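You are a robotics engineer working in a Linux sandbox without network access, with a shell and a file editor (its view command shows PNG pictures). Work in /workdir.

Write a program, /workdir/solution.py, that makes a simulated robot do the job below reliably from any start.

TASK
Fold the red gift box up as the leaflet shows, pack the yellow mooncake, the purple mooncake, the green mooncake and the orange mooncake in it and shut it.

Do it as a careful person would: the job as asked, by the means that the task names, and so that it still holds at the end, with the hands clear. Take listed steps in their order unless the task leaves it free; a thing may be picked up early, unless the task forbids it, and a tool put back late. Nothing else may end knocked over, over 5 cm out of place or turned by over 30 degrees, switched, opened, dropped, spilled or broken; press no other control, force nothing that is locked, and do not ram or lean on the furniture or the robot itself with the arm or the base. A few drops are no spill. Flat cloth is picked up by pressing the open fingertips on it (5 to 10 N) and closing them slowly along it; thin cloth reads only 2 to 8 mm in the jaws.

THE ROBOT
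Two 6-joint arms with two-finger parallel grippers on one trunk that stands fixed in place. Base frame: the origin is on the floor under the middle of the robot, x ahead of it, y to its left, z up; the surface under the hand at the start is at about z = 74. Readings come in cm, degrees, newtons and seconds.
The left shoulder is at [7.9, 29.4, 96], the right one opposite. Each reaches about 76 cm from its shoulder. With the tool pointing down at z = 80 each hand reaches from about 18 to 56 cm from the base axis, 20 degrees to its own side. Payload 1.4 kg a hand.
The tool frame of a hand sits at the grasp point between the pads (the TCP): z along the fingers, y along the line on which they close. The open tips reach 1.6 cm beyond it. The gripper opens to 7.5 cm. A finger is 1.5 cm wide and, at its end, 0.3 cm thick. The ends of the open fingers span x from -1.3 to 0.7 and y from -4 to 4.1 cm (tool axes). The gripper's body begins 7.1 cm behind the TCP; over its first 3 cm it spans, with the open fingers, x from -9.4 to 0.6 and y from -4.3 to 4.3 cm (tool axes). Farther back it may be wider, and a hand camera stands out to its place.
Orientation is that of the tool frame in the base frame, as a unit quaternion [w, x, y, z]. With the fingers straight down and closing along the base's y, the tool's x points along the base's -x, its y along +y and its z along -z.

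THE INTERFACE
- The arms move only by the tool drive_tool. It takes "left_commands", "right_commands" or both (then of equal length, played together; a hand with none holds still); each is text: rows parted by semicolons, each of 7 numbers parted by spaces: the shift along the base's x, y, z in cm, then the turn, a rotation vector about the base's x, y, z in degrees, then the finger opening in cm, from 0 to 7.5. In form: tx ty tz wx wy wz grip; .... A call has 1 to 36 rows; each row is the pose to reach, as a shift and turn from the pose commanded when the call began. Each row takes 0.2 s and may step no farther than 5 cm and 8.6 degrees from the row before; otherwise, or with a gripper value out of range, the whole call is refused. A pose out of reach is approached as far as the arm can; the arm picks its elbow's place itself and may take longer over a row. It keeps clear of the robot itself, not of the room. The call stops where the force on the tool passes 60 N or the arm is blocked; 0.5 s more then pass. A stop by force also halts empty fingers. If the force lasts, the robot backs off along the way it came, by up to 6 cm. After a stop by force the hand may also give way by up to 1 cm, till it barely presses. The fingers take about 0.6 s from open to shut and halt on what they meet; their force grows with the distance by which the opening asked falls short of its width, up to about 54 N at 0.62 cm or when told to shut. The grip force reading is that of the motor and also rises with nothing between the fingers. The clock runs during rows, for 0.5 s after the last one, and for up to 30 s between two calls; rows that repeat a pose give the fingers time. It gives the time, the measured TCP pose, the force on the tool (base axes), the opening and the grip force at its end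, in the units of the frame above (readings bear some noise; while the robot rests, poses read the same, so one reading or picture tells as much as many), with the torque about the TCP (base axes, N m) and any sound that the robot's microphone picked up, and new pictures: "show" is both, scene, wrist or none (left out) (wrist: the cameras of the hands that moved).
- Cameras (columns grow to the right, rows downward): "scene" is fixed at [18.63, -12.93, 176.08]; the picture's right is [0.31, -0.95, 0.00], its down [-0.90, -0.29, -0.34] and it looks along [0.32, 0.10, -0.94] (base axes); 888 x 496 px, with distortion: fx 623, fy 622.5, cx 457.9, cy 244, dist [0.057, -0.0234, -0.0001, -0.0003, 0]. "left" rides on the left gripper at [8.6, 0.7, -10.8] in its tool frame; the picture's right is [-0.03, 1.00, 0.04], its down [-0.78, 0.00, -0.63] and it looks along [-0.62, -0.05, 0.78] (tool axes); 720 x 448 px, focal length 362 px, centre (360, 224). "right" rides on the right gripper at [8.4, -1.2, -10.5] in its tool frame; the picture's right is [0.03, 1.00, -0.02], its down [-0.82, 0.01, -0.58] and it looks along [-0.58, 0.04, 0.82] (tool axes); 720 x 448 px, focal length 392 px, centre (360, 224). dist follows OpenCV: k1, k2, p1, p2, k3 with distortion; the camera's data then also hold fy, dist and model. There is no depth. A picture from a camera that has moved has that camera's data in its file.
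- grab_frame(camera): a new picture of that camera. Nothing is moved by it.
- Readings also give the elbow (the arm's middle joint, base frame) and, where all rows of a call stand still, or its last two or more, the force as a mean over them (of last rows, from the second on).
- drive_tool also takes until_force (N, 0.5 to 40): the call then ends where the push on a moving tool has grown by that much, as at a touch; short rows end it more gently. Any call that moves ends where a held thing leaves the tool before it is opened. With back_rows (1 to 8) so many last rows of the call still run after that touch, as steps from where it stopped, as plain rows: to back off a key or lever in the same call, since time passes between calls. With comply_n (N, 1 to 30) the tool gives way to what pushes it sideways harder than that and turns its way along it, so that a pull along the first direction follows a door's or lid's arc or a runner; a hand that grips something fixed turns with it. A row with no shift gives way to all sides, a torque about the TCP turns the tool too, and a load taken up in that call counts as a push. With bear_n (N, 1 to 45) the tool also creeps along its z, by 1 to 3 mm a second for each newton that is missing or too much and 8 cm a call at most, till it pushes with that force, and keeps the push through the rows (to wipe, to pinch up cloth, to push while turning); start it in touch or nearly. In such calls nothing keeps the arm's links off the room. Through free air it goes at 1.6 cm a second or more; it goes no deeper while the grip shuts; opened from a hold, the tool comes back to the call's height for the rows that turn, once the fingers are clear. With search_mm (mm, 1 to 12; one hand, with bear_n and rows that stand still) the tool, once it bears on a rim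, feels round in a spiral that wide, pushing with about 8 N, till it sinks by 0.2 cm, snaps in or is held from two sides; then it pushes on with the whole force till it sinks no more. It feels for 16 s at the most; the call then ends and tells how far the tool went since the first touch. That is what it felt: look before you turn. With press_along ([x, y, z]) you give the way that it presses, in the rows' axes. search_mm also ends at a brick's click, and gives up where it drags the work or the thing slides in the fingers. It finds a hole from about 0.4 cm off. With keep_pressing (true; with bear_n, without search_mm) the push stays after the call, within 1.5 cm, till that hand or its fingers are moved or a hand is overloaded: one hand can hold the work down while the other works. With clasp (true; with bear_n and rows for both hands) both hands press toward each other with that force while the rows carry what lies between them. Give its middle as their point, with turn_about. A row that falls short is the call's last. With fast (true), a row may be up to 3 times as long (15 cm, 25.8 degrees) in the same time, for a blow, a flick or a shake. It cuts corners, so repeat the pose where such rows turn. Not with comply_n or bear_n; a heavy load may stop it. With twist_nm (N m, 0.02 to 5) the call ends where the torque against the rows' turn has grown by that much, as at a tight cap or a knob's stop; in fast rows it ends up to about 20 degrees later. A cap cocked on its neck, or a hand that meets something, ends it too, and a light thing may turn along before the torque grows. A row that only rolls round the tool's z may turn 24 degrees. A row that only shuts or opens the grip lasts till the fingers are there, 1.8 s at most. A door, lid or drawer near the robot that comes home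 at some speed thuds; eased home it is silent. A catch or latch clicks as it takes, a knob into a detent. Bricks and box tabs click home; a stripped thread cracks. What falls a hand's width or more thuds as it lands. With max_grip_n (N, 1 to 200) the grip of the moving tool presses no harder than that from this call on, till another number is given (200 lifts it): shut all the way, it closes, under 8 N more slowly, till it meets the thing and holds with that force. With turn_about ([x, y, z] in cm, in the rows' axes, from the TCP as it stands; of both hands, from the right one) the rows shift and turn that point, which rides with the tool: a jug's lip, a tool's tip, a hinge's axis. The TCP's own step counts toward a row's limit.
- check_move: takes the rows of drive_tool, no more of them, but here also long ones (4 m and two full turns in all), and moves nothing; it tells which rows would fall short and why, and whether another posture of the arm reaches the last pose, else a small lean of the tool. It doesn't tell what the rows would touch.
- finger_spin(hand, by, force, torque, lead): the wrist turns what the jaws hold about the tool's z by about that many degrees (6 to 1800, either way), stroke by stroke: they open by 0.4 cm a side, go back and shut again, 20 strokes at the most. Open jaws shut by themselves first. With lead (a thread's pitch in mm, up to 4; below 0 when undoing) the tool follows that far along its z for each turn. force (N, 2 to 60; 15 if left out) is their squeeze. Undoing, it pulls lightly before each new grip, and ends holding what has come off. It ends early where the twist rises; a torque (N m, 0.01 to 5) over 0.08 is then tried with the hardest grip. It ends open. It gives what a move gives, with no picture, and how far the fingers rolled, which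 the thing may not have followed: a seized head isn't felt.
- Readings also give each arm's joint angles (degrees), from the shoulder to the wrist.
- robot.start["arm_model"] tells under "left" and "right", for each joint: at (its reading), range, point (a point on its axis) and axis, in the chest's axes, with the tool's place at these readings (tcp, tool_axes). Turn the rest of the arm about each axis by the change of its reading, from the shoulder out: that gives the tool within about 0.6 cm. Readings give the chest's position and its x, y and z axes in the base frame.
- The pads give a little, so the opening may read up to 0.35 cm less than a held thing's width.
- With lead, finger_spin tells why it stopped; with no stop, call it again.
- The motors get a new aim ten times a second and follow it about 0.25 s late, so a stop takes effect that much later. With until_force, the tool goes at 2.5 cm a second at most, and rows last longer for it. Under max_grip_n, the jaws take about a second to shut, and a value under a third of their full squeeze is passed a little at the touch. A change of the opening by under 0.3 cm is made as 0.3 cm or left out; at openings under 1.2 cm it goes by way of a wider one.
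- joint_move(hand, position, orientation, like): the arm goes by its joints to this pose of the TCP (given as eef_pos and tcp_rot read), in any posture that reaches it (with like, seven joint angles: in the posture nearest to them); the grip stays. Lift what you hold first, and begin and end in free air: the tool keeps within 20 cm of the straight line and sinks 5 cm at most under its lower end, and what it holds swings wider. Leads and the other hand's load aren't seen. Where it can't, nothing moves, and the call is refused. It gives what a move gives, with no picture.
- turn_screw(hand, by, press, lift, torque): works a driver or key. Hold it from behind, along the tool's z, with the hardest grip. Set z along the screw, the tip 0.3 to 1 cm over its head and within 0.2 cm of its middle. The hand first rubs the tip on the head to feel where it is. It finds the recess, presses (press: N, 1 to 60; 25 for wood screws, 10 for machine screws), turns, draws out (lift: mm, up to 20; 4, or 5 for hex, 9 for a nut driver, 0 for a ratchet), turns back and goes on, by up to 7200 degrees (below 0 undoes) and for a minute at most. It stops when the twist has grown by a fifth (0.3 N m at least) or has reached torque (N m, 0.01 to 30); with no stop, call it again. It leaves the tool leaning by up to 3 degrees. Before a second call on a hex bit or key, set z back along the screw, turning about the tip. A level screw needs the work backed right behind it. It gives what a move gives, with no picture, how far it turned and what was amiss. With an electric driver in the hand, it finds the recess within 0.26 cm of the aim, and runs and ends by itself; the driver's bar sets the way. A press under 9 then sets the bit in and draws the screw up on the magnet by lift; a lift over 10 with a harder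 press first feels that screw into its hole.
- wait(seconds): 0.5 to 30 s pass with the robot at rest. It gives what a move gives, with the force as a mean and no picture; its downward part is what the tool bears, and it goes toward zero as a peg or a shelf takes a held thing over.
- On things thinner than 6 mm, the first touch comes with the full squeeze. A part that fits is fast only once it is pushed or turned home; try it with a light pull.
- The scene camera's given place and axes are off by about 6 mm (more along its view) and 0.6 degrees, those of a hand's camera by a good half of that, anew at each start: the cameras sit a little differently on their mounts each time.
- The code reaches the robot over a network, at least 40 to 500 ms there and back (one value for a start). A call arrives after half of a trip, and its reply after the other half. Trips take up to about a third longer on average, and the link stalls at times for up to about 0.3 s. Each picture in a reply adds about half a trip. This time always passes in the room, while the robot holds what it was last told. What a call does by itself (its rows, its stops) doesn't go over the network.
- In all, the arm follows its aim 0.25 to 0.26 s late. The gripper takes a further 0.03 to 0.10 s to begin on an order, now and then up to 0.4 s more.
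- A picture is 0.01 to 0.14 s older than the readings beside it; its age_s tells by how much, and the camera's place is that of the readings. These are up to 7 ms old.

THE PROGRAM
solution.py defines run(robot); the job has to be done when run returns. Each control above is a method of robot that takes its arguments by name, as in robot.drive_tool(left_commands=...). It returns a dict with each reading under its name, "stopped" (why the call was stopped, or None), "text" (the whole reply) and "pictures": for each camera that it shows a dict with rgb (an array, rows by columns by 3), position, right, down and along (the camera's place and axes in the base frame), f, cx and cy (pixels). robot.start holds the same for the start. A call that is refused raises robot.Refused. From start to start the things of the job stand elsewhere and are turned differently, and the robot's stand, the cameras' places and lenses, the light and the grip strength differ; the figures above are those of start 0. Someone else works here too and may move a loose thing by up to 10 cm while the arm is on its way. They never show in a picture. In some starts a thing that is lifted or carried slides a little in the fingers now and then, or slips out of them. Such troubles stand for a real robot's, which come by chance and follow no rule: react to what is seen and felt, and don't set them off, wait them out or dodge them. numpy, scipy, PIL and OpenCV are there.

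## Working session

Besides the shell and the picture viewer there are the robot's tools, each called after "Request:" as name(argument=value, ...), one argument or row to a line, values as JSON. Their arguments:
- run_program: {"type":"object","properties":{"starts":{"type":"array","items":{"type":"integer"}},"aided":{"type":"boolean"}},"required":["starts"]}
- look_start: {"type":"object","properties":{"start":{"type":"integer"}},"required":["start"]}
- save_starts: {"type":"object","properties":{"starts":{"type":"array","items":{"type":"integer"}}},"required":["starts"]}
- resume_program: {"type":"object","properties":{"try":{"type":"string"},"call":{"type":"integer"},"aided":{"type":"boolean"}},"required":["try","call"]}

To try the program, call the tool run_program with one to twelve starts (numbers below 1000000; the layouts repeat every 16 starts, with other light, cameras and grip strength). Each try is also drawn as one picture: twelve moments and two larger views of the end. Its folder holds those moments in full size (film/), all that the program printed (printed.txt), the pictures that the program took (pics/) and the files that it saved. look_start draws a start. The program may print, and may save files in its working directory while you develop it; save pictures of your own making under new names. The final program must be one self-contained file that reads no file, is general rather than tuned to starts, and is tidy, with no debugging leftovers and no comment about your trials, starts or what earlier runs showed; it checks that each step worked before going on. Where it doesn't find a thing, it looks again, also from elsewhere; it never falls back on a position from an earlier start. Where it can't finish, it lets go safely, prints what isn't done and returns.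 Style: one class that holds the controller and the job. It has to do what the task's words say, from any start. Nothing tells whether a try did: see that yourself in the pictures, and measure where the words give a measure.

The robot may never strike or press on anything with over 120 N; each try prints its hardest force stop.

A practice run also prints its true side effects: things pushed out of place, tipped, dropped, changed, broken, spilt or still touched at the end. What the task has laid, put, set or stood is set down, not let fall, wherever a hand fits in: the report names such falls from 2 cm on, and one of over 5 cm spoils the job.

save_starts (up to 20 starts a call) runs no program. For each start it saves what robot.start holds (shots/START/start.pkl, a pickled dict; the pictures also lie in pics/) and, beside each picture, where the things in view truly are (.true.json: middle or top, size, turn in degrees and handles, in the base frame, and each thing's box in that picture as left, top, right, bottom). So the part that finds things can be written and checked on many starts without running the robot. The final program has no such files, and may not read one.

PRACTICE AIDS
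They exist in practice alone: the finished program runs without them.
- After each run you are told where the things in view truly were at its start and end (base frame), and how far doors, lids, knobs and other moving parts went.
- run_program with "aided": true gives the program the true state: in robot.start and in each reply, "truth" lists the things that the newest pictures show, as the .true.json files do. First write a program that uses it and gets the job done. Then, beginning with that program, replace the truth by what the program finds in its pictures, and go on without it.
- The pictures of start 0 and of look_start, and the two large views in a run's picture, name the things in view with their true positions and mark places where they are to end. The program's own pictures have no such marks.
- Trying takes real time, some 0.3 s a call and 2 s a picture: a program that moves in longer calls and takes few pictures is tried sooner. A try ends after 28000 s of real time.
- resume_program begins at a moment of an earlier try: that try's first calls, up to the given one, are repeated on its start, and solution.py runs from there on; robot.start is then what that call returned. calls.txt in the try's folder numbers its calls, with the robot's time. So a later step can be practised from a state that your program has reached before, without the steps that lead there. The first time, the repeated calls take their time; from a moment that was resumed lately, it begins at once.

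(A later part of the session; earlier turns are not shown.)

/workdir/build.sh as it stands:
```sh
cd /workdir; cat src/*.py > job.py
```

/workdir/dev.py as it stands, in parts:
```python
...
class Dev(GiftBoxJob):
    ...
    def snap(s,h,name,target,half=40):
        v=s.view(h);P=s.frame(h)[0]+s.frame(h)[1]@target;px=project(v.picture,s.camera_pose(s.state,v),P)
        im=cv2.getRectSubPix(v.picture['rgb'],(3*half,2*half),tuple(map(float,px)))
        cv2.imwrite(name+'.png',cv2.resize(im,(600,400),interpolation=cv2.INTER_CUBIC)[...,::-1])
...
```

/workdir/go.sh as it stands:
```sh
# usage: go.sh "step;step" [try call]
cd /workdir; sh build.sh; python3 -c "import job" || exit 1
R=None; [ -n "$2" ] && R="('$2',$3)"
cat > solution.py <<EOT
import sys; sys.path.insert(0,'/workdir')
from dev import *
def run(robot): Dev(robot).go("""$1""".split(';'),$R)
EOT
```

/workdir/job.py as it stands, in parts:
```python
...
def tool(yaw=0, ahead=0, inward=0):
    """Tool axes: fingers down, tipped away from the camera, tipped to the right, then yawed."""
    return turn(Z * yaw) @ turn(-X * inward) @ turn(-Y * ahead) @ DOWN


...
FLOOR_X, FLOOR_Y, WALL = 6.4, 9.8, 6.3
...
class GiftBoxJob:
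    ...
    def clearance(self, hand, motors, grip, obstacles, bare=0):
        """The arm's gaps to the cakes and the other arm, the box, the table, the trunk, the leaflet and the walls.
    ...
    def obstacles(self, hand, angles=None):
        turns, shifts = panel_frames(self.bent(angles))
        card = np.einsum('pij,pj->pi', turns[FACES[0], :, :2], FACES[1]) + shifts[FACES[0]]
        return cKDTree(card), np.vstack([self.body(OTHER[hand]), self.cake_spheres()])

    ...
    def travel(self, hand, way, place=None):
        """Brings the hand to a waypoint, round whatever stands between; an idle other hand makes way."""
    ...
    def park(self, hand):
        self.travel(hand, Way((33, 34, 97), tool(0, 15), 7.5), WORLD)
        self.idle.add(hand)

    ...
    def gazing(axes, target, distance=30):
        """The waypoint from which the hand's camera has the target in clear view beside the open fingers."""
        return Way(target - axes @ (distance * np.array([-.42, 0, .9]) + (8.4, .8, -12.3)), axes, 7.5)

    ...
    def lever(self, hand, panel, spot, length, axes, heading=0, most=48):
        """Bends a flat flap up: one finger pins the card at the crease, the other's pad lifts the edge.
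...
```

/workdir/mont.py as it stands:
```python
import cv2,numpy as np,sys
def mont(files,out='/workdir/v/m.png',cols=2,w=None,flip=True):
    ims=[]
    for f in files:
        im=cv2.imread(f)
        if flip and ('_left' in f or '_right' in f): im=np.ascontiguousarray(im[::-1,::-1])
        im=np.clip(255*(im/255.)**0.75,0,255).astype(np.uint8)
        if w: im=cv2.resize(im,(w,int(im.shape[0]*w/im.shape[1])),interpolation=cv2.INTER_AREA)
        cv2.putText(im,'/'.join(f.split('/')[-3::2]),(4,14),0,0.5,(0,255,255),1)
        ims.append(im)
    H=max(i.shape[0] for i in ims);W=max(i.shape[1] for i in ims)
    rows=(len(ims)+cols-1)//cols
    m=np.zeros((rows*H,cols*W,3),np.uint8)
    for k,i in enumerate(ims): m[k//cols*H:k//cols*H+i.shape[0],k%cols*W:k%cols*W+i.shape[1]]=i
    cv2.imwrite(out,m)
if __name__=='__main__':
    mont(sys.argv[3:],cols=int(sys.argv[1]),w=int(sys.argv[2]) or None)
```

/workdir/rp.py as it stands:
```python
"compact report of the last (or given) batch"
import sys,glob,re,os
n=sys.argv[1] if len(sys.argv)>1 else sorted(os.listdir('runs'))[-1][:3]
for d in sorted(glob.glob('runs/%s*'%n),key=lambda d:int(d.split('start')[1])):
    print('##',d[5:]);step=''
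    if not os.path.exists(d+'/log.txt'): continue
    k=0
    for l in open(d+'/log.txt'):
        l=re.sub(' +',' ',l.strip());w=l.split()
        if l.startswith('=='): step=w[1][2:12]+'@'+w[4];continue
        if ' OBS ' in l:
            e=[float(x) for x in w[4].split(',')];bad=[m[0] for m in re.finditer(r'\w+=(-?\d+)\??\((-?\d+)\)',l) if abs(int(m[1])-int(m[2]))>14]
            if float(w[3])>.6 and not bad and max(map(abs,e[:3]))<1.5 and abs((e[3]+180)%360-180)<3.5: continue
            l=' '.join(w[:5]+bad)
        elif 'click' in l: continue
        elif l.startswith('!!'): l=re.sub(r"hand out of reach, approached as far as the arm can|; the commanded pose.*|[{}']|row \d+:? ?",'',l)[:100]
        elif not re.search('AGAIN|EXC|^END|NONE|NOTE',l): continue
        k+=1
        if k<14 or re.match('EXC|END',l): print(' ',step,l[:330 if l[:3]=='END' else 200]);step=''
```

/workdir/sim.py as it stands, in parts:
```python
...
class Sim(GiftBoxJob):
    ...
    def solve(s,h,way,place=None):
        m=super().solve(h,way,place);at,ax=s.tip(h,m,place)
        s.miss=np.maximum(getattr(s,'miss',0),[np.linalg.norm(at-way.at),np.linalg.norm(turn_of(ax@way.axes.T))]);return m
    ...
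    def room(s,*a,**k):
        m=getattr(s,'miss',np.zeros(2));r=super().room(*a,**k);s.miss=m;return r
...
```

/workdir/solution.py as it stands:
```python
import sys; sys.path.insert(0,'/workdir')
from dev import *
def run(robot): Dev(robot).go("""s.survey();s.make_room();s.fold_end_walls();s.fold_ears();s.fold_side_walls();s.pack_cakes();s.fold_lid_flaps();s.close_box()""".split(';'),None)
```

```bash
cd /workdir && python3 rp.py | cut -c1-260
```

```text
## 098_start0
  close_box(@744 END 790 t1350 box(45.4 2.4 74.2 -2 t0) yel[-1.7 3.7 1.3] pur[3.5 -3.2 1.3] gre[3.6 3.5 1.3] ora[-1.9 -3.6 1.3] rfe=90 fw=89 lfe=90 lwt=88 low=90 liw=91 row=90 rwt=92 riw=87 lbe=90 bw=91 llw=98 lid=91 rbe=90 rlw=98 tf=88
## 098_start1
  make_room(@24 !! right : "(the arm would meet the robots body; short by 1.1 cm and 1.0 degrees)"
   !! right : "(the arm would meet the robots body; short by 3.5 cm and 6.0 degrees)"
   !! right : "(the arm would meet the robots body; short by 2.8 cm and 5.0 degrees)"
   45 MEAS pur d15.8 NONE
   47 MEAS pur d8.4 NONE
   52 MEAS pur d24.3 NONE
   !! right : "(the arm would meet the robots body; short by 0.6 cm and 0.0 degrees)"
   !! right : "(the arm would meet the robots body; short by 3.2 cm and 1.0 degrees)"
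   !! right : "(the arm would meet the robots body; short by 3.2 cm and 2.0 degrees)"
  fold_end_w@128 166 OBS ls 0.07 3.6,11.5,-0.2,41.0
   NOTE refind 166
   -- slide the box into reach 174 AGAIN1
   !! left : (joint 4 at its end (1 is at the shoulder); short by 0.0 cm and 3.0 degrees)
  fold_ears(@375 EXC Unfinished('I could not slide the box into reach') [('fold_ears', 1793), ('bring_to', 1754), ('until', 92), ('until', 1716)]
   END 431 t782 box(45.0 1.5 73.3 -12 t0) yel(48.1 -42.2 74.3 -24 t0) pur(46.7 40.3 74.3 104 t0) gre(42.6 -52.8 74.3 -32 t0) ora(59.5 36.4 74.3 -41 t0) bw=34 fw=80 lid=15 liw=22 riw=24 llw=21
## 098_start2
  fold_end_w@167 -- straighten the right lid wing 237 AGAIN1
   -- straighten the right lid wing 248 AGAIN2
   EXC Unfinished('I could not straighten the right lid wing') [('fold_end_walls', 1776), ('until', 92), ('until', 1716)]
   END 259 t544 box(41.7 -6.9 75.1 8 t0) yel(57.8 -38.1 76.1 -99 t0) pur(37.9 52.0 76.1 -54 t0) gre(46.4 -41.4 76.1 -107 t0) ora(46.3 44.0 76.1 -159 t0) bw=46 lid=12 rlw=20
## 098_start3
  make_room(@24 89 MEAS yel d2.0 NONE
   132 MEAS ora d6.7 NONE
   134 MEAS ora d6.7 NONE
  fold_ears(@287 325 OBS rs 0.21 -0.0,0.8,-5.2,10.5
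   NOTE refind 325
   330 OBS lrs 0.25 8.5,-3.5,-5.2,1.5
   330 OBS lrs 0.89 -1.6,0.1,-5.2,0.1
   -- slide the box into reach 351 AGAIN1
   -- slide the box into reach 363 AGAIN2
   EXC Unfinished('I could not slide the box into reach') [('fold_ears', 1793), ('bring_to', 1754), ('until', 92), ('until', 1716)]
   END 375 t732 box(45.4 0.6 75.0 1 t0) yel(46.0 34.4 76.2 -84 t0) pur(45.8 -40.9 76.2 73 t0) gre(35.6 38.4 76.2 167 t0) ora(39.7 -53.1 76.2 -34 t0) riw=19 fw=79 bw=49 liw=24 rlw=12
## 098_start5
  make_room(@24 36 MEAS ora d8.3 NONE
   38 MEAS ora d8.4 NONE
  fold_end_w@108 -- fold the front wall 203 AGAIN1
   -- fold the front wall 222 AGAIN2
   NOTE 241 I could not fold the front wall
   NOTE refind 243
   248 OBS lrs 0.08 -7.9,-3.5,-0.1,45.1
   -- fold the front wall 251 AGAIN1
   -- fold the front wall 268 AGAIN1
   -- fold the front wall 285 AGAIN2
   NOTE 302 I could not fold the front wall
   NOTE refind 304
   309 OBS lrs 0.07 -7.9,-3.4,-0.1,45.1
   EXC Unfinished('I could not fold the front wall') [('fold_end_walls', 1778), ('bend', 1732), ('until', 92), ('until', 1716)]
   END 376 t680 box(43.9 -0.6 75.0 0 t0) yel(38.5 33.1 76.0 -167 t0) pur(34.0 -49.9 76.0 70 t0) gre(45.5 -48.0 76.0 -116 t0) ora(50.0 33.9 76.0 95 t0) bw=58 llw=11
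## 098_start7
  make_room(@24 79 MEAS ora d9.8 NONE
   81 MEAS ora d9.8 NONE
   EXC Unfinished('the left hand has no free way') [('make_room', 1762), ('set_aside', 1679), ('put', 1630), ('travel', 941)]
   END 135 t190 box(41.7 15.5 75.0 20 t0) yel(36.9 58.2 76.0 43 t0) pur(50.2 -21.0 76.0 -5 t0) gre(69.8 4.6 79.1 -14 t2) ora(50.0 57.9 76.0 33 t0)
## 098_start9
  make_room(@24 !! left : "(the arm would meet the robots body; short by 1.0 cm and 2.0 degrees)"
   31 MEAS gre d0.1 NONE
   EXC Unfinished('the green mooncake is not to be found') [('make_room', 1759), ('locate', 1575)]
   END 57 t72 box(34.4 10.7 73.5 10 t0) yel(30.8 46.2 74.5 -71 t0) pur(57.3 -25.2 74.5 -88 t0) gre(23.2 39.9 74.5 102 t0) ora(49.3 -12.5 74.5 -6 t0)
## 098_start11
  fold_end_w@163 -- slide the box into reach 212 AGAIN1
   !! left : "(the arm cant take that pose from this posture; short by 0.0 cm and 3.0 degrees)"
   !! left : (joint 4 at its end (1 is at the shoulder); short by 2.7 cm and 3.0 degrees)
  fold_lid_f@701 758 OBS ls 0.74 0.2,-0.1,-0.1,-0.4 llw=123?(97)
   762 OBS rs 0.82 0.2,-0.0,-0.1,-0.4 llw=123?(97)
   773 OBS rs 0.83 0.3,-0.1,-0.1,-0.6 llw=123?(97)
   787 OBS rs 0.83 0.3,-0.1,-0.1,0.1 llw=123?(97)
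   799 OBS rs 0.86 0.2,-0.0,-0.1,-0.5 llw=123?(97)
  close_box(@803 END 852 t1459 box(44.5 0.2 74.9 -2 t0) yel[-1.8 3.6 1.3] pur[-1.9 -3.5 1.3] gre[3.5 3.7 1.3] ora[3.5 -3.4 1.3] lwt=87 low=90 liw=93 lfe=90 lbe=90 fw=90 bw=91 llw=97 lid=91 rfe=90 row=90 riw=92 rwt=88 rbe=90 rlw=98 tf=88
## 098_start12
  fold_end_w@170 -- fold the front wall 262 AGAIN1
   -- fold the front wall 278 AGAIN2
   NOTE 295 I could not fold the front wall
   NOTE refind 297
   302 OBS lrs 0.11 -8.5,9.1,-0.1,-45.0
   -- fold the front wall 305 AGAIN1
   -- fold the front wall 325 AGAIN1
   -- fold the front wall 344 AGAIN2
   NOTE 361 I could not fold the front wall
   NOTE refind 363
   368 OBS lrs 0.07 -7.3,8.9,-0.1,-45.1
   -- fold the front wall 371 AGAIN2
   -- fold the front wall 390 AGAIN1
   EXC Unfinished('I could not fold the front wall') [('fold_end_walls', 1778), ('bend', 1732), ('until', 92), ('until', 1716)]
   END 439 t798 box(47.7 -4.2 73.5 -7 t0) yel(42.6 -50.8 74.6 -31 t0) pur(33.5 -57.3 74.6 44 t0) gre(61.2 34.2 74.6 95 t0) ora(48.7 34.7 74.6 97 t0) bw=58 rlw=12 lid=9
## 098_start13
  fold_side_@436 !! right : (the arm would meet the other arm; short by 0.6 cm and 0.0 degrees)
   !! right : (the arm would meet the other arm; short by 1.3 cm and 2.0 degrees)
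   !! right : (the arm would meet the other arm; short by 1.6 cm and 2.0 degrees)
   !! right : (the arm would meet the other arm; short by 1.8 cm and 3.0 degrees)
   !! right : (the arm would meet the other arm; short by 2.1 cm and 3.0 degrees)
   !! right : (the arm would meet the other arm; short by 2.4 cm and 3.0 degrees)
   !! right : (the arm would meet the other arm; short by 2.9 cm and 3.0 degrees)
   !! right : (the arm would meet the other arm; short by 2.6 cm and 3.0 degrees)
   !! right : (the arm would meet the other arm; short by 2.9 cm and 3.0 degrees)
   !! right : (the arm would meet the other arm; short by 2.8 cm and 3.0 degrees)
   !! right : (the arm would meet the other arm; short by 2.9 cm and 3.0 degrees)
   NOTE 498 the right hand was stopped: row 1 (row 1: the arm would meet the other arm; short by 2.9 c
   !! left : (the arm would meet the other arm; short by 1.0 cm and 2.0 degrees)
   EXC Unfinished('the left hand was stopped: row 1 (row 1: the arm would meet the other arm; short by 2.9 cm and 2.0 degrees)') [('fold_side_walls', 1800), ('until', 92), ('until', 1712), ('clear_hands'
   END 502 t839 box(41.9 -1.2 75.1 1 t0) yel(47.3 -34.3 76.2 -6 t0) pur(41.2 53.0 76.2 123 t0) gre(35.6 -37.7 76.2 -16 t0) ora(29.3 53.9 76.2 47 t0) rfe=87 liw=117 lwt=52 low=90 fw=83 lbe=90 riw=21 lfe=90 llw=4 bw=82 rbe=86
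## 098_start14
  fold_end_w@165 -- fold the back wall 202 AGAIN1
   -- slide the box into reach 247 AGAIN1
   -- straighten the left lid wing 281 AGAIN1
   -- straighten the left lid wing 295 AGAIN2
   EXC Unfinished('I could not straighten the left lid wing') [('fold_end_walls', 1776), ('until', 92), ('until', 1716)]
   END 309 t524 box(44.6 2.3 73.6 -3 t0) yel(43.2 47.6 74.8 116 t0) pur(33.4 43.2 74.8 -153 t0) gre(45.5 -41.0 74.8 163 t0) ora(55.4 -34.5 74.8 -6 t0) bw=42 llw=16 lid=3
## 098_start15
  make_room(@24 43 MEAS ora d9.2 NONE
   !! stopped: stopped in (left hand): the held thing left the tool
   109 MEAS ora d8.1 NONE
  fold_end_w@180 -- straighten the left lid wing 254 AGAIN1
   -- straighten the left lid wing 268 AGAIN2
  fold_side_@486 -- fold the right outer wall 574 AGAIN1
   -- fold the right outer wall 585 AGAIN2
   NOTE 597 I could not fold the right outer wall
   NOTE refind 600
   605 OBS lrs 0.44 -12.8,0.4,-0.2,3.5
   -- lock the right wall 608 AGAIN1
   -- fold the right outer wall 637 AGAIN1
   -- fold the right outer wall 649 AGAIN2
   EXC Unfinished('I could not lock the right wall') [('fold_side_walls', 1800), ('until', 92), ('until', 1716)]
   END 733 t1439 box(42.9 0.1 74.7 -10 t0) yel(37.3 36.7 75.8 -78 t0) pur(33.2 -45.2 75.8 109 t0) gre(45.7 -43.3 75.8 -108 t0) ora(48.9 36.1 75.8 8 t0) lfe=90 low=90 lwt=84 liw=96 fw=88 row=4 rfe=91 riw=37 lbe=90 rbe=87 bw=87 llw=6
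```

```bash
cd /workdir && cat > lg.sh <<'E'
# usage: lg.sh run from to
awk -v a=$2 -v b=$3 '{l=$0;sub(/^\./,"",l);split(l,w," ");if(w[1]~/^[0-9]+$/)n=w[1]+0;if(n>=a&&n<=b&&($0!~/^\./||ENVIRON["ALL"]))print}' runs/$1/log.txt | sed 's/  */ /g' | cut -c1-${W:-150}
E
sh lg.sh 098_start5 183 222; echo; sh lg.sh 098_start12 244 262; echo; grep -n "fold the front" runs/098_start0/log.txt runs/098_start11/log.txt runs/098_start3/log.txt | cut -c1-80
```

```text
 183 OBS ls 0.94 -0.1,-0.4,-0.1,0.2 bw=58 llw=12 0.2s
-- fold the front wall 183 
-- fold the front wall 183 
 184 let_go r -4.5,4.5,7.1 e 0.7,0.0,0.7 w2.6 
 187 lever l -10.0,3.8,1.1 e -0.1,0.3,-0.2 w7.5 
 188 settle l -10.0,3.6,1.1 e -0.1,0.1,-0.2 w7.5 
 189 settle l -10.1,3.6,1.2 e -0.2,0.1,-0.1 w7.5 
 190 settle l -9.9,3.6,1.3 e -0.0,0.1,-0.0 w7.5 
 191 lever l -9.5,3.6,0.3 e -0.8,0.1,0.2 w7.5 
 192 lever l -10.3,3.9,-0.0 e -0.9,0.4,-0.3 w7.4 
 193 lever l -10.5,4.0,-0.2 e -0.9,0.5,-0.4 w7.1 
 194 lever l -10.4,4.2,-0.3 e -0.6,0.7,-0.5 w6.8 
 195 lever l -10.5,4.3,-0.5 e -0.5,0.8,-0.6 w6.6 
 196 lever l -10.5,4.3,-0.5 e -0.4,0.8,-0.6 w6.6 
 197 lever l -8.5,4.0,2.0 e 0.6,0.5,-0.5 w6.2 
 199 lever l -8.9,3.7,2.9 e 0.2,0.2,0.4 w6.6 
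 200 lever l -13.2,2.5,7.6 e -0.3,0.3,-0.2 w7.5 
 203 OBS ls 0.92 -0.3,-0.3,-0.1,0.1 bw=57 llw=11 0.3s
-- fold the front wall 203 AGAIN1
 206 lever l -10.0,3.8,1.2 e -0.2,0.3,-0.1 w7.5 
 207 settle l -9.7,3.4,1.2 e 0.1,-0.1,-0.1 w7.5 
 208 settle l -9.7,3.4,1.3 e 0.2,-0.1,0.0 w7.5 
 209 settle l -9.8,3.6,1.2 e 0.0,0.1,-0.1 w7.5 
 210 lever l -9.4,3.6,0.3 e -0.7,0.1,0.1 w7.5 
 211 lever l -10.3,3.9,-0.1 e -0.9,0.4,-0.3 w7.4 
 212 lever l -10.5,4.0,-0.2 e -0.9,0.5,-0.4 w7.1 
 213 lever l -10.5,4.1,-0.5 e -0.8,0.6,-0.6 w6.8 
 214 lever l -10.3,4.3,-0.6 e -0.5,0.8,-0.7 w6.7 
 215 lever l -10.3,4.3,-0.6 e -0.3,0.8,-0.6 w6.6 
 216 lever l -8.3,3.9,1.9 e 0.7,0.4,-0.6 w6.1 
 218 lever l -8.7,3.7,2.8 e 0.3,0.2,0.3 w6.6 
 219 lever l -13.1,2.4,7.5 e -0.5,0.2,-0.3 w7.5 
 222 OBS ls 0.92 -0.3,-0.4,-0.1,0.1 bw=57 llw=10 0.3s
-- fold the front wall 222 AGAIN2

 244 OBS rs 0.91 0.0,-0.0,-0.2,-0.5 bw=65(62) lid=4(8) rlw=12 0.2s
-- fold the front wall 244 
-- fold the front wall 244 
 246 let_go l -5.3,5.0,7.1 e 0.5,-0.1,0.6 w2.6 box(44.2 -2.6 73.5 3 t0)
 248 lever l -9.9,3.7,1.0 e -0.1,0.2,-0.3 w7.5 
 249 settle l -9.9,3.4,1.3 e -0.0,-0.1,0.0 w7.5 
 250 lever l -8.1,3.1,0.8 e 0.6,-0.4,0.7 w7.5 box(45.5 -2.8 73.5 3 t0)
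 251 lever l -8.7,3.5,-0.0 e -0.6,0.0,-0.3 w7.5 
 252 lever l -8.9,3.6,-0.2 e -0.7,0.1,-0.4 w7.2 
 253 lever l -9.1,3.6,-0.3 e -0.7,0.1,-0.4 w6.8 
 254 lever l -9.1,3.6,-0.4 e -0.6,0.1,-0.4 w6.6 
 255 lever l -9.2,3.7,-0.4 e -0.5,0.2,-0.4 w6.3 
 256 lever l -7.4,3.4,2.0 e 0.4,-0.1,-0.4 w6.0 
 258 lever l -7.6,3.5,2.8 e 0.2,-0.0,0.4 w6.2 bw=59
 259 lever l -11.8,2.0,7.5 e -0.2,0.0,-0.3 w7.4 
 262 OBS ls 0.92 -0.1,-0.2,-0.1,0.1 bw=61 lid=6 rlw=12 0.3s
-- fold the front wall 262 AGAIN1

runs/098_start0/log.txt:205:-- fold the front wall 211 
runs/098_start0/log.txt:206:-- fold the front wall 211 
runs/098_start11/log.txt:243:-- fold the front wall 250 
runs/098_start11/log.txt:244:-- fold the front wall 250 
runs/098_start3/log.txt:228:-- fold the front wall 238 
runs/098_start3/log.txt:229:-- fold the front wall 238 
```

```bash
cd /workdir && sh lg.sh 098_start0 211 228|grep -v settle; echo; sh lg.sh 098_start3 238 255|grep -v settle; echo; sh lg.sh 098_start3 287 330|grep -v settle; cat > t33.py <<'E'
import glob,re
for d in sorted(glob.glob('runs/09[78]*/log.txt')):
    L=[l.split() for l in open(d) if re.match(r' +\d+ (lever|OBS)',l)];o=[];i=0
    while i<len(L)-9:
        if L[i][1]=='lever' and L[i+9][1]=='lever':
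            x=[float(v) for v in L[i+6][3].split(',')];k='F' if x[0]<-7 else 'W' if x[0]>12 else 'S'
            ok=any(re.match(r'(fw|.iw|.lw)=',w) for l in L[i+7:i+11] for w in l)
            o.append('%s%s%s %.1f'%(k,L[i][2],'+' if ok else '-',float(L[i+6][6][1:])));i+=10
        else: i+=1
    print(d[5:17],' '.join(o))
E
python3 t33.py | cut -c1-150
```

```text
 211 OBS ls 0.92 0.2,-0.6,-0.3,-0.3 bw=59 lid=3 llw=11 0.2s
-- fold the front wall 211 
-- fold the front wall 211 
 212 let_go r -5.0,5.1,7.1 e 0.5,-0.1,0.5 w2.6 
 215 lever l -10.0,3.8,0.9 e -0.1,0.3,-0.4 w7.5 
 220 lever l -9.4,3.5,0.2 e -0.7,0.0,0.1 w7.5 
 221 lever l -10.3,3.7,-0.0 e -0.9,0.2,-0.3 w7.4 
 222 lever l -10.4,3.8,-0.2 e -0.9,0.3,-0.4 w7.1 
 223 lever l -10.2,3.9,-0.2 e -0.6,0.4,-0.3 w6.9 
 224 lever l -10.4,4.0,-0.5 e -0.6,0.5,-0.6 w6.7 
 225 lever l -10.4,4.0,-0.4 e -0.5,0.5,-0.5 w6.5 
 226 lever l -8.6,3.8,2.1 e 0.4,0.3,-0.4 w6.2 fw=45
 228 lever l -8.9,3.7,2.9 e 0.1,0.2,0.4 w6.5 fw=21

 238 OBS rs 0.95 1.2,-0.3,-0.0,-0.3 bw=54 rlw=14 0.2s
-- fold the front wall 238 
-- fold the front wall 238 
 240 let_go l -5.4,4.8,7.0 e 0.6,-0.0,0.4 w2.6 
 242 lever l -10.1,3.5,1.3 e -0.2,-0.0,0.0 w7.5 
 245 lever l -9.3,3.3,0.4 e -0.7,-0.2,0.2 w7.5 
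 246 lever l -10.1,3.8,0.0 e -0.8,0.3,-0.3 w7.4 
 247 lever l -10.2,3.8,-0.1 e -0.7,0.3,-0.3 w7.4 
 248 lever l -10.2,3.8,-0.3 e -0.5,0.3,-0.4 w7.3 
 249 lever l -10.1,3.9,-0.4 e -0.2,0.4,-0.5 w7.1 
 250 lever l -10.1,4.0,-0.5 e -0.2,0.5,-0.5 w7.1 
 251 lever l -8.5,3.6,2.3 e 0.1,0.1,-0.4 w6.3 fw=46
 253 lever l -9.0,3.6,3.1 e -0.4,0.1,0.4 w7.1 fw=22
 254 lever l -13.3,2.2,7.9 e -0.3,0.2,-0.2 w7.5 

 287 let_go r 2.9,9.0,7.6 e 0.0,0.0,0.3 w3.5 
== s.fold_ears() from call 287 t 521.9
-- fold the left inner wall 287 
 290 lever l 0.3,20.3,1.2 e 0.0,0.3,-0.1 w7.5 
 294 lever l 0.7,19.7,0.3 e 0.4,0.8,0.2 w7.5 
 295 lever l -0.1,20.2,-0.1 e -0.4,0.6,-0.4 w7.5 
 296 lever l -0.1,20.4,-0.1 e -0.4,0.5,-0.3 w7.2 
 297 lever l -0.2,20.4,-0.4 e -0.5,0.4,-0.5 w7.0 box(43.3 -1.2 75.0 -2 t0)
 298 lever l -0.3,20.3,-0.6 e -0.6,0.1,-0.6 w7.0 
 299 lever l -0.3,20.3,-0.5 e -0.6,0.0,-0.6 w6.9 
 300 lever l 0.3,18.2,2.3 e -0.0,-0.6,-0.6 w6.3 lwt=8 liw=44
 302 lever l 0.4,18.6,3.1 e 0.1,-0.2,0.2 w6.9 lwt=1 liw=24
 303 lever l 2.1,23.0,8.1 e 0.2,0.4,0.0 w7.5 box(43.5 -0.3 75.0 -3 t0)
 306 OBS ls 0.94 1.0,-0.4,0.0,-0.5 fw=84(81) bw=53 liw=25 rlw=14 0.3s
-- fold the right inner wall 306 
 309 lever r 0.0,20.2,1.1 e -0.3,0.1,-0.2 w7.5 
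 313 lever r 0.6,19.7,0.3 e 0.3,0.9,0.2 w7.5 
 314 lever r 0.1,20.6,0.0 e -0.2,0.9,-0.3 w7.5 
 315 lever r 0.0,20.7,-0.0 e -0.3,0.8,-0.2 w7.3 
 316 lever r -0.1,20.7,-0.2 e -0.4,0.6,-0.4 w7.3 
 317 lever r -0.1,20.5,-0.3 e -0.4,0.3,-0.4 w7.0 
 318 lever r -0.1,20.3,-0.4 e -0.4,-0.0,-0.4 w6.6 
 319 lever r 0.3,18.2,2.3 e -0.0,-0.8,-0.5 w6.3 rwt=7 riw=44
 321 lever r 0.4,18.5,2.9 e 0.1,-0.6,0.2 w6.6 rwt=1 riw=21
 322 lever r 1.9,22.7,8.0 e 0.0,0.3,0.1 w7.5 box(44.5 -2.1 78.2 -4 t29) bw=54
 323 travel r -5.3,27.5,15.7 e 0.0,0.2,0.1 w7.5 box(44.5 -1.5 80.2 -14 t53) rwt=-1 riw=19 fw=79
 325 OBS rs 0.21 -0.0,0.8,-5.2,10.5 fw=84?(79) bw=53? liw=25? rlw=14? riw=18? 4.4s
NOTE refind 325
 330 OBS lrs 0.25 8.5,-3.5,-5.2,1.5 fw=84?(79) bw=53? liw=25? rlw=14? riw=18? 15.5s
 330 OBS lrs 0.89 -1.6,0.1,-5.2,0.1 fw=80 bw=52 liw=25 rlw=15 riw=17 1.2s
097_start0/l Wl+ 6.2 Sl+ 6.6 Sr+ 6.7
097_start1/l 
097_start10/ Wl+ 5.9 Sl+ 7.0 Sr+ 6.7
097_start12/ Wr+ 6.7 Sl+ 6.9 Sr+ 6.8
097_start14/ Wl+ 6.5 Sl+ 7.0 Sr+ 6.6
097_start2/l Wr+ 5.9 Sl+ 7.0 Sr+ 6.6
097_start3/l Wr+ 6.3 Sl+ 7.1 Sr+ 7.1
097_start4/l Wl+ 6.3 Sl+ 6.6 Sr+ 6.4 Sr+ 6.8
097_start5/l Wl+ 5.8
097_start6/l Wl+ 6.3 Sl+ 6.8 Sr+ 6.6
097_start7/l 
097_start8/l 
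098_start0/l Wl+ 6.0 Fl+ 6.5 Sl+ 6.6 Sr+ 6.7
098_start1/l Sl+ 6.4 Wl+ 5.8 Fl+ 7.0 Sr+ 6.9
098_start11/ Wl+ 6.2 Fl+ 7.5 Sl+ 7.0 Sr+ 6.7
098_start12/ Wr+ 6.5 Fl+ 6.3 Fl+ 6.6 Fl+ 6.9 Fl+ 6.6 Fl+ 6.8 Fl+ 6.7 Fl+ 6.5 Fl+ 6.8 Fl+ 7.0
098_start13/ Wl+ 6.4 Fl+ 6.8 Sl+ 6.8 Sr+ 6.4
098_start14/ Wl- 6.1 Wl+ 6.1
098_start15/ Wl+ 6.1 Fl+ 6.8 Sl+ 7.0 Sr+ 6.9
098_start2/l Wr+ 5.9
098_start3/l Wr+ 6.0 Fl+ 7.1 Sl+ 6.9 Sr+ 6.6
098_start5/l Wl+ 6.0 Fl+ 6.6 Fl+ 6.6 Fl+ 6.7 Fl+ 6.6 Fl+ 6.6 Fl+ 6.3 Fl+ 6.6 Fl+ 7.0 Fl+ 6.7
098_start7/l 
098_start9/l 
```

```bash
cd /workdir && cat > x1.py <<'E'
from dev import *
def lev(s):
    s.park('right');s.travel('right',s.gazing(tool(-90,78),np.array([-11,-3.5,0]),24));s.park=lambda h:0
    play=s.play;k=[0]
    def p(h,r,**kw):
        play(h,r,**kw)
        if 'lever' in [f.name for f in traceback.extract_stack()[-3:]] and 'settle' not in [f.name for f in traceback.extract_stack()] and 'travel' not in [f.name for f in traceback.extract_stack()]:
            s.snap('right','s%d'%k[0],np.array([-10,-3.5,1.]),55);k[0]+=1
    s.play=p;s.inspect=lambda *a:0
    s.lever('left','front wall',(3.5,FLOOR_X),WALL,tool(180,25),90,42)
E
sh go.sh "__import__('x1').lev(s)" 098_start5 183
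```

```text
(no output)
```

Request:
resume_program(
  try="098_start5",
  call=183,
  aided=true,
)

```text
start 5: the program ran to its end; ended at 322 s after 2 calls; force stops 0; side effects: none; picture: runs/099_start5/film.png
truly, at the start (base frame, cm): red gift box middle [32.4, -5.8, 75.0], turned -108.0 degrees; yellow mooncake middle [38.5, 33.1, 76.0], turned -167.0 degrees; red gift box inside top [32.7, -5.9, 75.1], turned -108.0 degrees; purple mooncake middle [34.0, -49.9, 76.0], turned 70.0 degrees; green mooncake middle [47.4, -32.9, 76.0], turned -75.0 degrees; orange mooncake middle [50.1, 15.8, 76.0], turned 141.0 degrees; red gift box left front ear middle [27.2, 8.9, 75.0], turned to -0.0 degrees (shut 90.0, open 0.0); red gift box left wall top middle [37.5, 9.9, 75.0], turned to 0.0 degrees (shut 90.0, open 0.0); red gift box left outer wall middle [36.4, 6.5, 75.0], turned to 0.0 degrees (shut 90.0, open 0.0); red gift box left inner wall middle [38.5, 13.1, 75.0], turned to 0.0 degrees (shut 90.0, open 0.0); red gift box right wall top middle [27.2, -21.5, 75.0], turned to 0.0 degrees (shut 90.0, open 0.0); red gift box right inner wall middle [26.2, -24.7, 75.0], turned to 0.0 degrees (shut 90.0, open 0.0); red gift box right outer wall middle [28.3, -18.2, 75.0], turned to 0.0 degrees (shut 90.0, open 0.0); red gift box right back ear middle [37.5, -20.5, 75.0], turned to 0.0 degrees (shut 90.0, open 0.0); red gift box left back ear middle [45.1, 3.0, 75.0], turned to 0.0 degrees (shut 90.0, open 0.0); red gift box front wall middle [23.3, -2.9, 75.0], turned to 0.0 degrees (shut 90.0, open 0.0)
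truly, at the end (base frame, cm): red gift box middle [43.9, -0.6, 75.0], turned -90.0 degrees; yellow mooncake middle [38.5, 33.1, 76.0], turned -167.0 degrees; red gift box inside top [44.3, -0.6, 75.1], turned -90.0 degrees; purple mooncake middle [34.0, -49.9, 76.0], turned 70.0 degrees; green mooncake middle [45.5, -48.0, 76.0], turned -116.0 degrees; orange mooncake middle [50.0, 33.9, 76.0], turned 95.0 degrees; red gift box left front ear middle [34.5, 11.8, 75.0], turned to 0.0 degrees (shut 90.0, open 0.0); red gift box left wall top middle [43.9, 15.9, 75.0], turned to -0.1 degrees (shut 90.0, open 0.0); red gift box left inner wall middle [43.9, 19.4, 75.0], turned to -0.1 degrees (shut 90.0, open 0.0); red gift box left lid wing middle [56.6, 10.5, 86.0], turned to 11.4 degrees (shut 90.0, open 0.0); red gift box left outer wall middle [43.9, 12.4, 75.0], turned to 0.1 degrees (shut 90.0, open 0.0); red gift box left back ear middle [51.9, 11.8, 77.6], turned to 1.4 degrees (shut 90.0, open 0.0); red gift box front wall middle [34.4, -0.6, 75.0], turned to 0.0 degrees (shut 90.0, open 0.0); red gift box right inner wall middle [44.0, -20.5, 75.1], turned to 0.0 degrees (shut 90.0, open 0.0); red gift box lid middle [56.9, -0.5, 85.7], turned to 0.2 degrees (shut 90.0, open 0.0); red gift box back wall middle [52.0, -0.5, 77.7], turned to 58.3 degrees (shut 90.0, open 0.0)
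truly, parts that move: red gift box left front ear turns from 90 (shut) to 0 (open) degrees: -0 at the start, -0 to -0 on the way, 0 at the end; red gift box left wall top turns from 90 (shut) to 0 (open) degrees: 0 at the start, -0.1 to 0 on the way, -0.1 at the end; red gift box left outer wall turns from 90 (shut) to 0 (open) degrees: 0 at the start, 0 to 0.2 on the way, 0.1 at the end; red gift box left inner wall turns from 90 (shut) to 0 (open) degrees: 0 at the start, -0.1 to 0 on the way, -0.1 at the end; red gift box right wall top turns from 90 (shut) to 0 (open) degrees: 0 at the start, 0 to 0.1 on the way, 0.1 at the end; red gift box right inner wall turns from 90 (shut) to 0 (open) degrees: 0 at the start, 0 to 0 on the way, 0 at the end; red gift box right outer wall turns from 90 (shut) to 0 (open) degrees: 0 at the start, 0 to 0.7 on the way, 0.7 at the end; red gift box right back ear turns from 90 (shut) to 0 (open) degrees: 0 at the start, 0 to 0.1 on the way, 0.1 at the end
```

```bash
cd /workdir && grep EXC runs/099_start5/log.txt | cut -c1-200; sed -i 's/tool(-90,78),np.array(\[-11,-3.5,0\]),24)/tool(-90,70),np.array([-11,-3.5,1]),30)/' x1.py; python3 - <<'E'
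from sim import *
s=Sim(bw=58)
for ah in (78,70,62):
  for d in (24,30):
    w=s.gazing(tool(-90,ah),np.array([-11,-3.5,1]),d);print(ah,d,w.at,s.room('right',w,s.obstacles('right')),s.clearance('right',s.solve('right',w),7.5,s.obstacles('right')))
E
```

```text
EXC Unfinished('the right hand has no free way') [('lev', 3), ('travel', 941)]
78 24 [-11.8   5.9   1.3] -6.747812163355707 [41.7  0.6 -6.7  5.3 30.3]
78 30 [-11.8  11.8  -0.1] -8.090020986789005 [47.4 -0.1 -8.1  8.4 28.3]
70 24 [-11.8   5.8   2.6] -3.3062619508334246 [39.7  1.9 -3.3  7.7 30.3]
70 30 [-11.8  11.7   2.1] -3.827378581255306 [45.5  1.4 -3.8  8.5 28.6]
62 24 [-11.8   5.5   3.9] 0.18017702722775922 [37.5  3.1  0.2  8.4 30.2]
62 30 [-11.8  11.5   4.2] 0.4902955322670912 [43.1  3.5  0.5  8.5 28.8]
```

```bash
cd /workdir && sed -i 's/tool(-90,70)/tool(-90,61)/' x1.py
```

```text
(no output)
```

Request:
resume_program(
  try="098_start5",
  call=183,
  aided=true,
)

```text
start 5: the program crashed; ended at 361 s after 28 calls; force stops 0; side effects: none; picture: runs/100_start5/film.png
truly, at the start (base frame, cm): red gift box middle [32.4, -5.8, 75.0], turned -108.0 degrees; yellow mooncake middle [38.5, 33.1, 76.0], turned -167.0 degrees; red gift box inside top [32.7, -5.9, 75.1], turned -108.0 degrees; purple mooncake middle [34.0, -49.9, 76.0], turned 70.0 degrees; green mooncake middle [47.4, -32.9, 76.0], turned -75.0 degrees; orange mooncake middle [50.1, 15.8, 76.0], turned 141.0 degrees; red gift box left front ear middle [27.2, 8.9, 75.0], turned to -0.0 degrees (shut 90.0, open 0.0); red gift box left wall top middle [37.5, 9.9, 75.0], turned to 0.0 degrees (shut 90.0, open 0.0); red gift box left outer wall middle [36.4, 6.5, 75.0], turned to 0.0 degrees (shut 90.0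, open 0.0); red gift box left inner wall middle [38.5, 13.1, 75.0], turned to 0.0 degrees (shut 90.0, open 0.0); red gift box right wall top middle [27.2, -21.5, 75.0], turned to 0.0 degrees (shut 90.0, open 0.0); red gift box right inner wall middle [26.2, -24.7, 75.0], turned to 0.0 degrees (shut 90.0, open 0.0); red gift box right outer wall middle [28.3, -18.2, 75.0], turned to 0.0 degrees (shut 90.0, open 0.0); red gift box right back ear middle [37.5, -20.5, 75.0], turned to 0.0 degrees (shut 90.0, open 0.0); red gift box left back ear middle [45.1, 3.0, 75.0], turned to 0.0 degrees (shut 90.0, open 0.0); red gift box front wall middle [23.3, -2.9, 75.0], turned to 0.0 degrees (shut 90.0, open 0.0)
truly, at the end (base frame, cm): red gift box middle [43.9, -0.6, 75.0], turned -90.0 degrees; yellow mooncake middle [38.5, 33.1, 76.0], turned -167.0 degrees; red gift box inside top [44.3, -0.6, 75.1], turned -90.0 degrees; purple mooncake middle [34.0, -49.9, 76.0], turned 70.0 degrees; green mooncake middle [45.5, -48.0, 76.0], turned -116.0 degrees; orange mooncake middle [50.0, 33.9, 76.0], turned 95.0 degrees; red gift box right front ear middle [34.5, -12.9, 75.0], turned to 0.9 degrees (shut 90.0, open 0.0); red gift box front wall middle [34.4, -0.6, 75.0], turned to 0.0 degrees (shut 90.0, open 0.0); red gift box right outer wall middle [44.0, -13.6, 75.0], turned to 0.6 degrees (shut 90.0, open 0.0); red gift box right wall top middle [44.0, -17.0, 75.0], turned to 0.1 degrees (shut 90.0, open 0.0); red gift box left front ear middle [34.5, 11.8, 75.0], turned to 0.0 degrees (shut 90.0, open 0.0); red gift box right inner wall middle [44.0, -20.5, 75.1], turned to 0.0 degrees (shut 90.0, open 0.0); red gift box left outer wall middle [43.9, 12.4, 75.0],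 turned to 0.1 degrees (shut 90.0, open 0.0); red gift box right back ear middle [52.0, -12.9, 77.5], turned to 0.1 degrees (shut 90.0, open 0.0); red gift box left wall top middle [43.9, 15.9, 75.0], turned to -0.1 degrees (shut 90.0, open 0.0); red gift box back wall middle [52.0, -0.5, 77.7], turned to 58.1 degrees (shut 90.0, open 0.0)
truly, parts that move: red gift box left front ear turns from 90 (shut) to 0 (open) degrees: -0 at the start, -0 to -0 on the way, 0 at the end; red gift box left wall top turns from 90 (shut) to 0 (open) degrees: 0 at the start, -0.1 to 0 on the way, -0.1 at the end; red gift box left outer wall turns from 90 (shut) to 0 (open) degrees: 0 at the start, 0 to 0.1 on the way, 0.1 at the end; red gift box left inner wall turns from 90 (shut) to 0 (open) degrees: 0 at the start, -0.1 to 0 on the way, -0.1 at the end; red gift box right wall top turns from 90 (shut) to 0 (open) degrees: 0 at the start, 0 to 0.1 on the way, 0.1 at the end; red gift box right inner wall turns from 90 (shut) to 0 (open) degrees: 0 at the start, 0 to 0 on the way, 0 at the end; red gift box right outer wall turns from 90 (shut) to 0 (open) degrees: 0 at the start, 0 to 0.7 on the way, 0.6 at the end; red gift box right back ear turns from 90 (shut) to 0 (open) degrees: 0 at the start, 0 to 0.1 on the way, 0.1 at the end
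Traceback (most recent call last):
  File "solution.py", line 3, in run
    def run(robot): Dev(robot).go("""__import__('x1').lev(s)""".split(';'),('098_start5',183))
                    ~~~~~~~~~~~~~^^^^^^^^^^^^^^^^^^^^^^^^^^^^^^^^^^^^^^^^^^^^^^^^^^^^^^^^^^^^^
  File "/workdir/dev.py", line 72, in go
    s.mark()
    ~~~~~~^^
  File "/workdir/dev.py", line 77, in mark
    pickle.dump({k:v for k,v in s.__dict__.items() if k not in('robot','f','reading')},open('at%03d.pkl'%s.n,'wb'))
    ~~~~~~~~~~~^^^^^^^^^^^^^^^^^^^^^^^^^^^^^^^^^^^^^^^^^^^^^^^^^^^^^^^^^^^^^^^^^^^^^^^^^^^^^^^^^^^^^^^^^^^^^^^^^^^^
AttributeError: Can't get local object 'lev.<locals>.<lambda>'
```

```bash
cd /workdir && sh lg.sh 100_start5 0 99 | grep -v settle; python3 mont.py 3 600 runs/100_start5/s[0-8].png
```

```text
== __import__('x1').lev(s) from call 183 t 313.9
```

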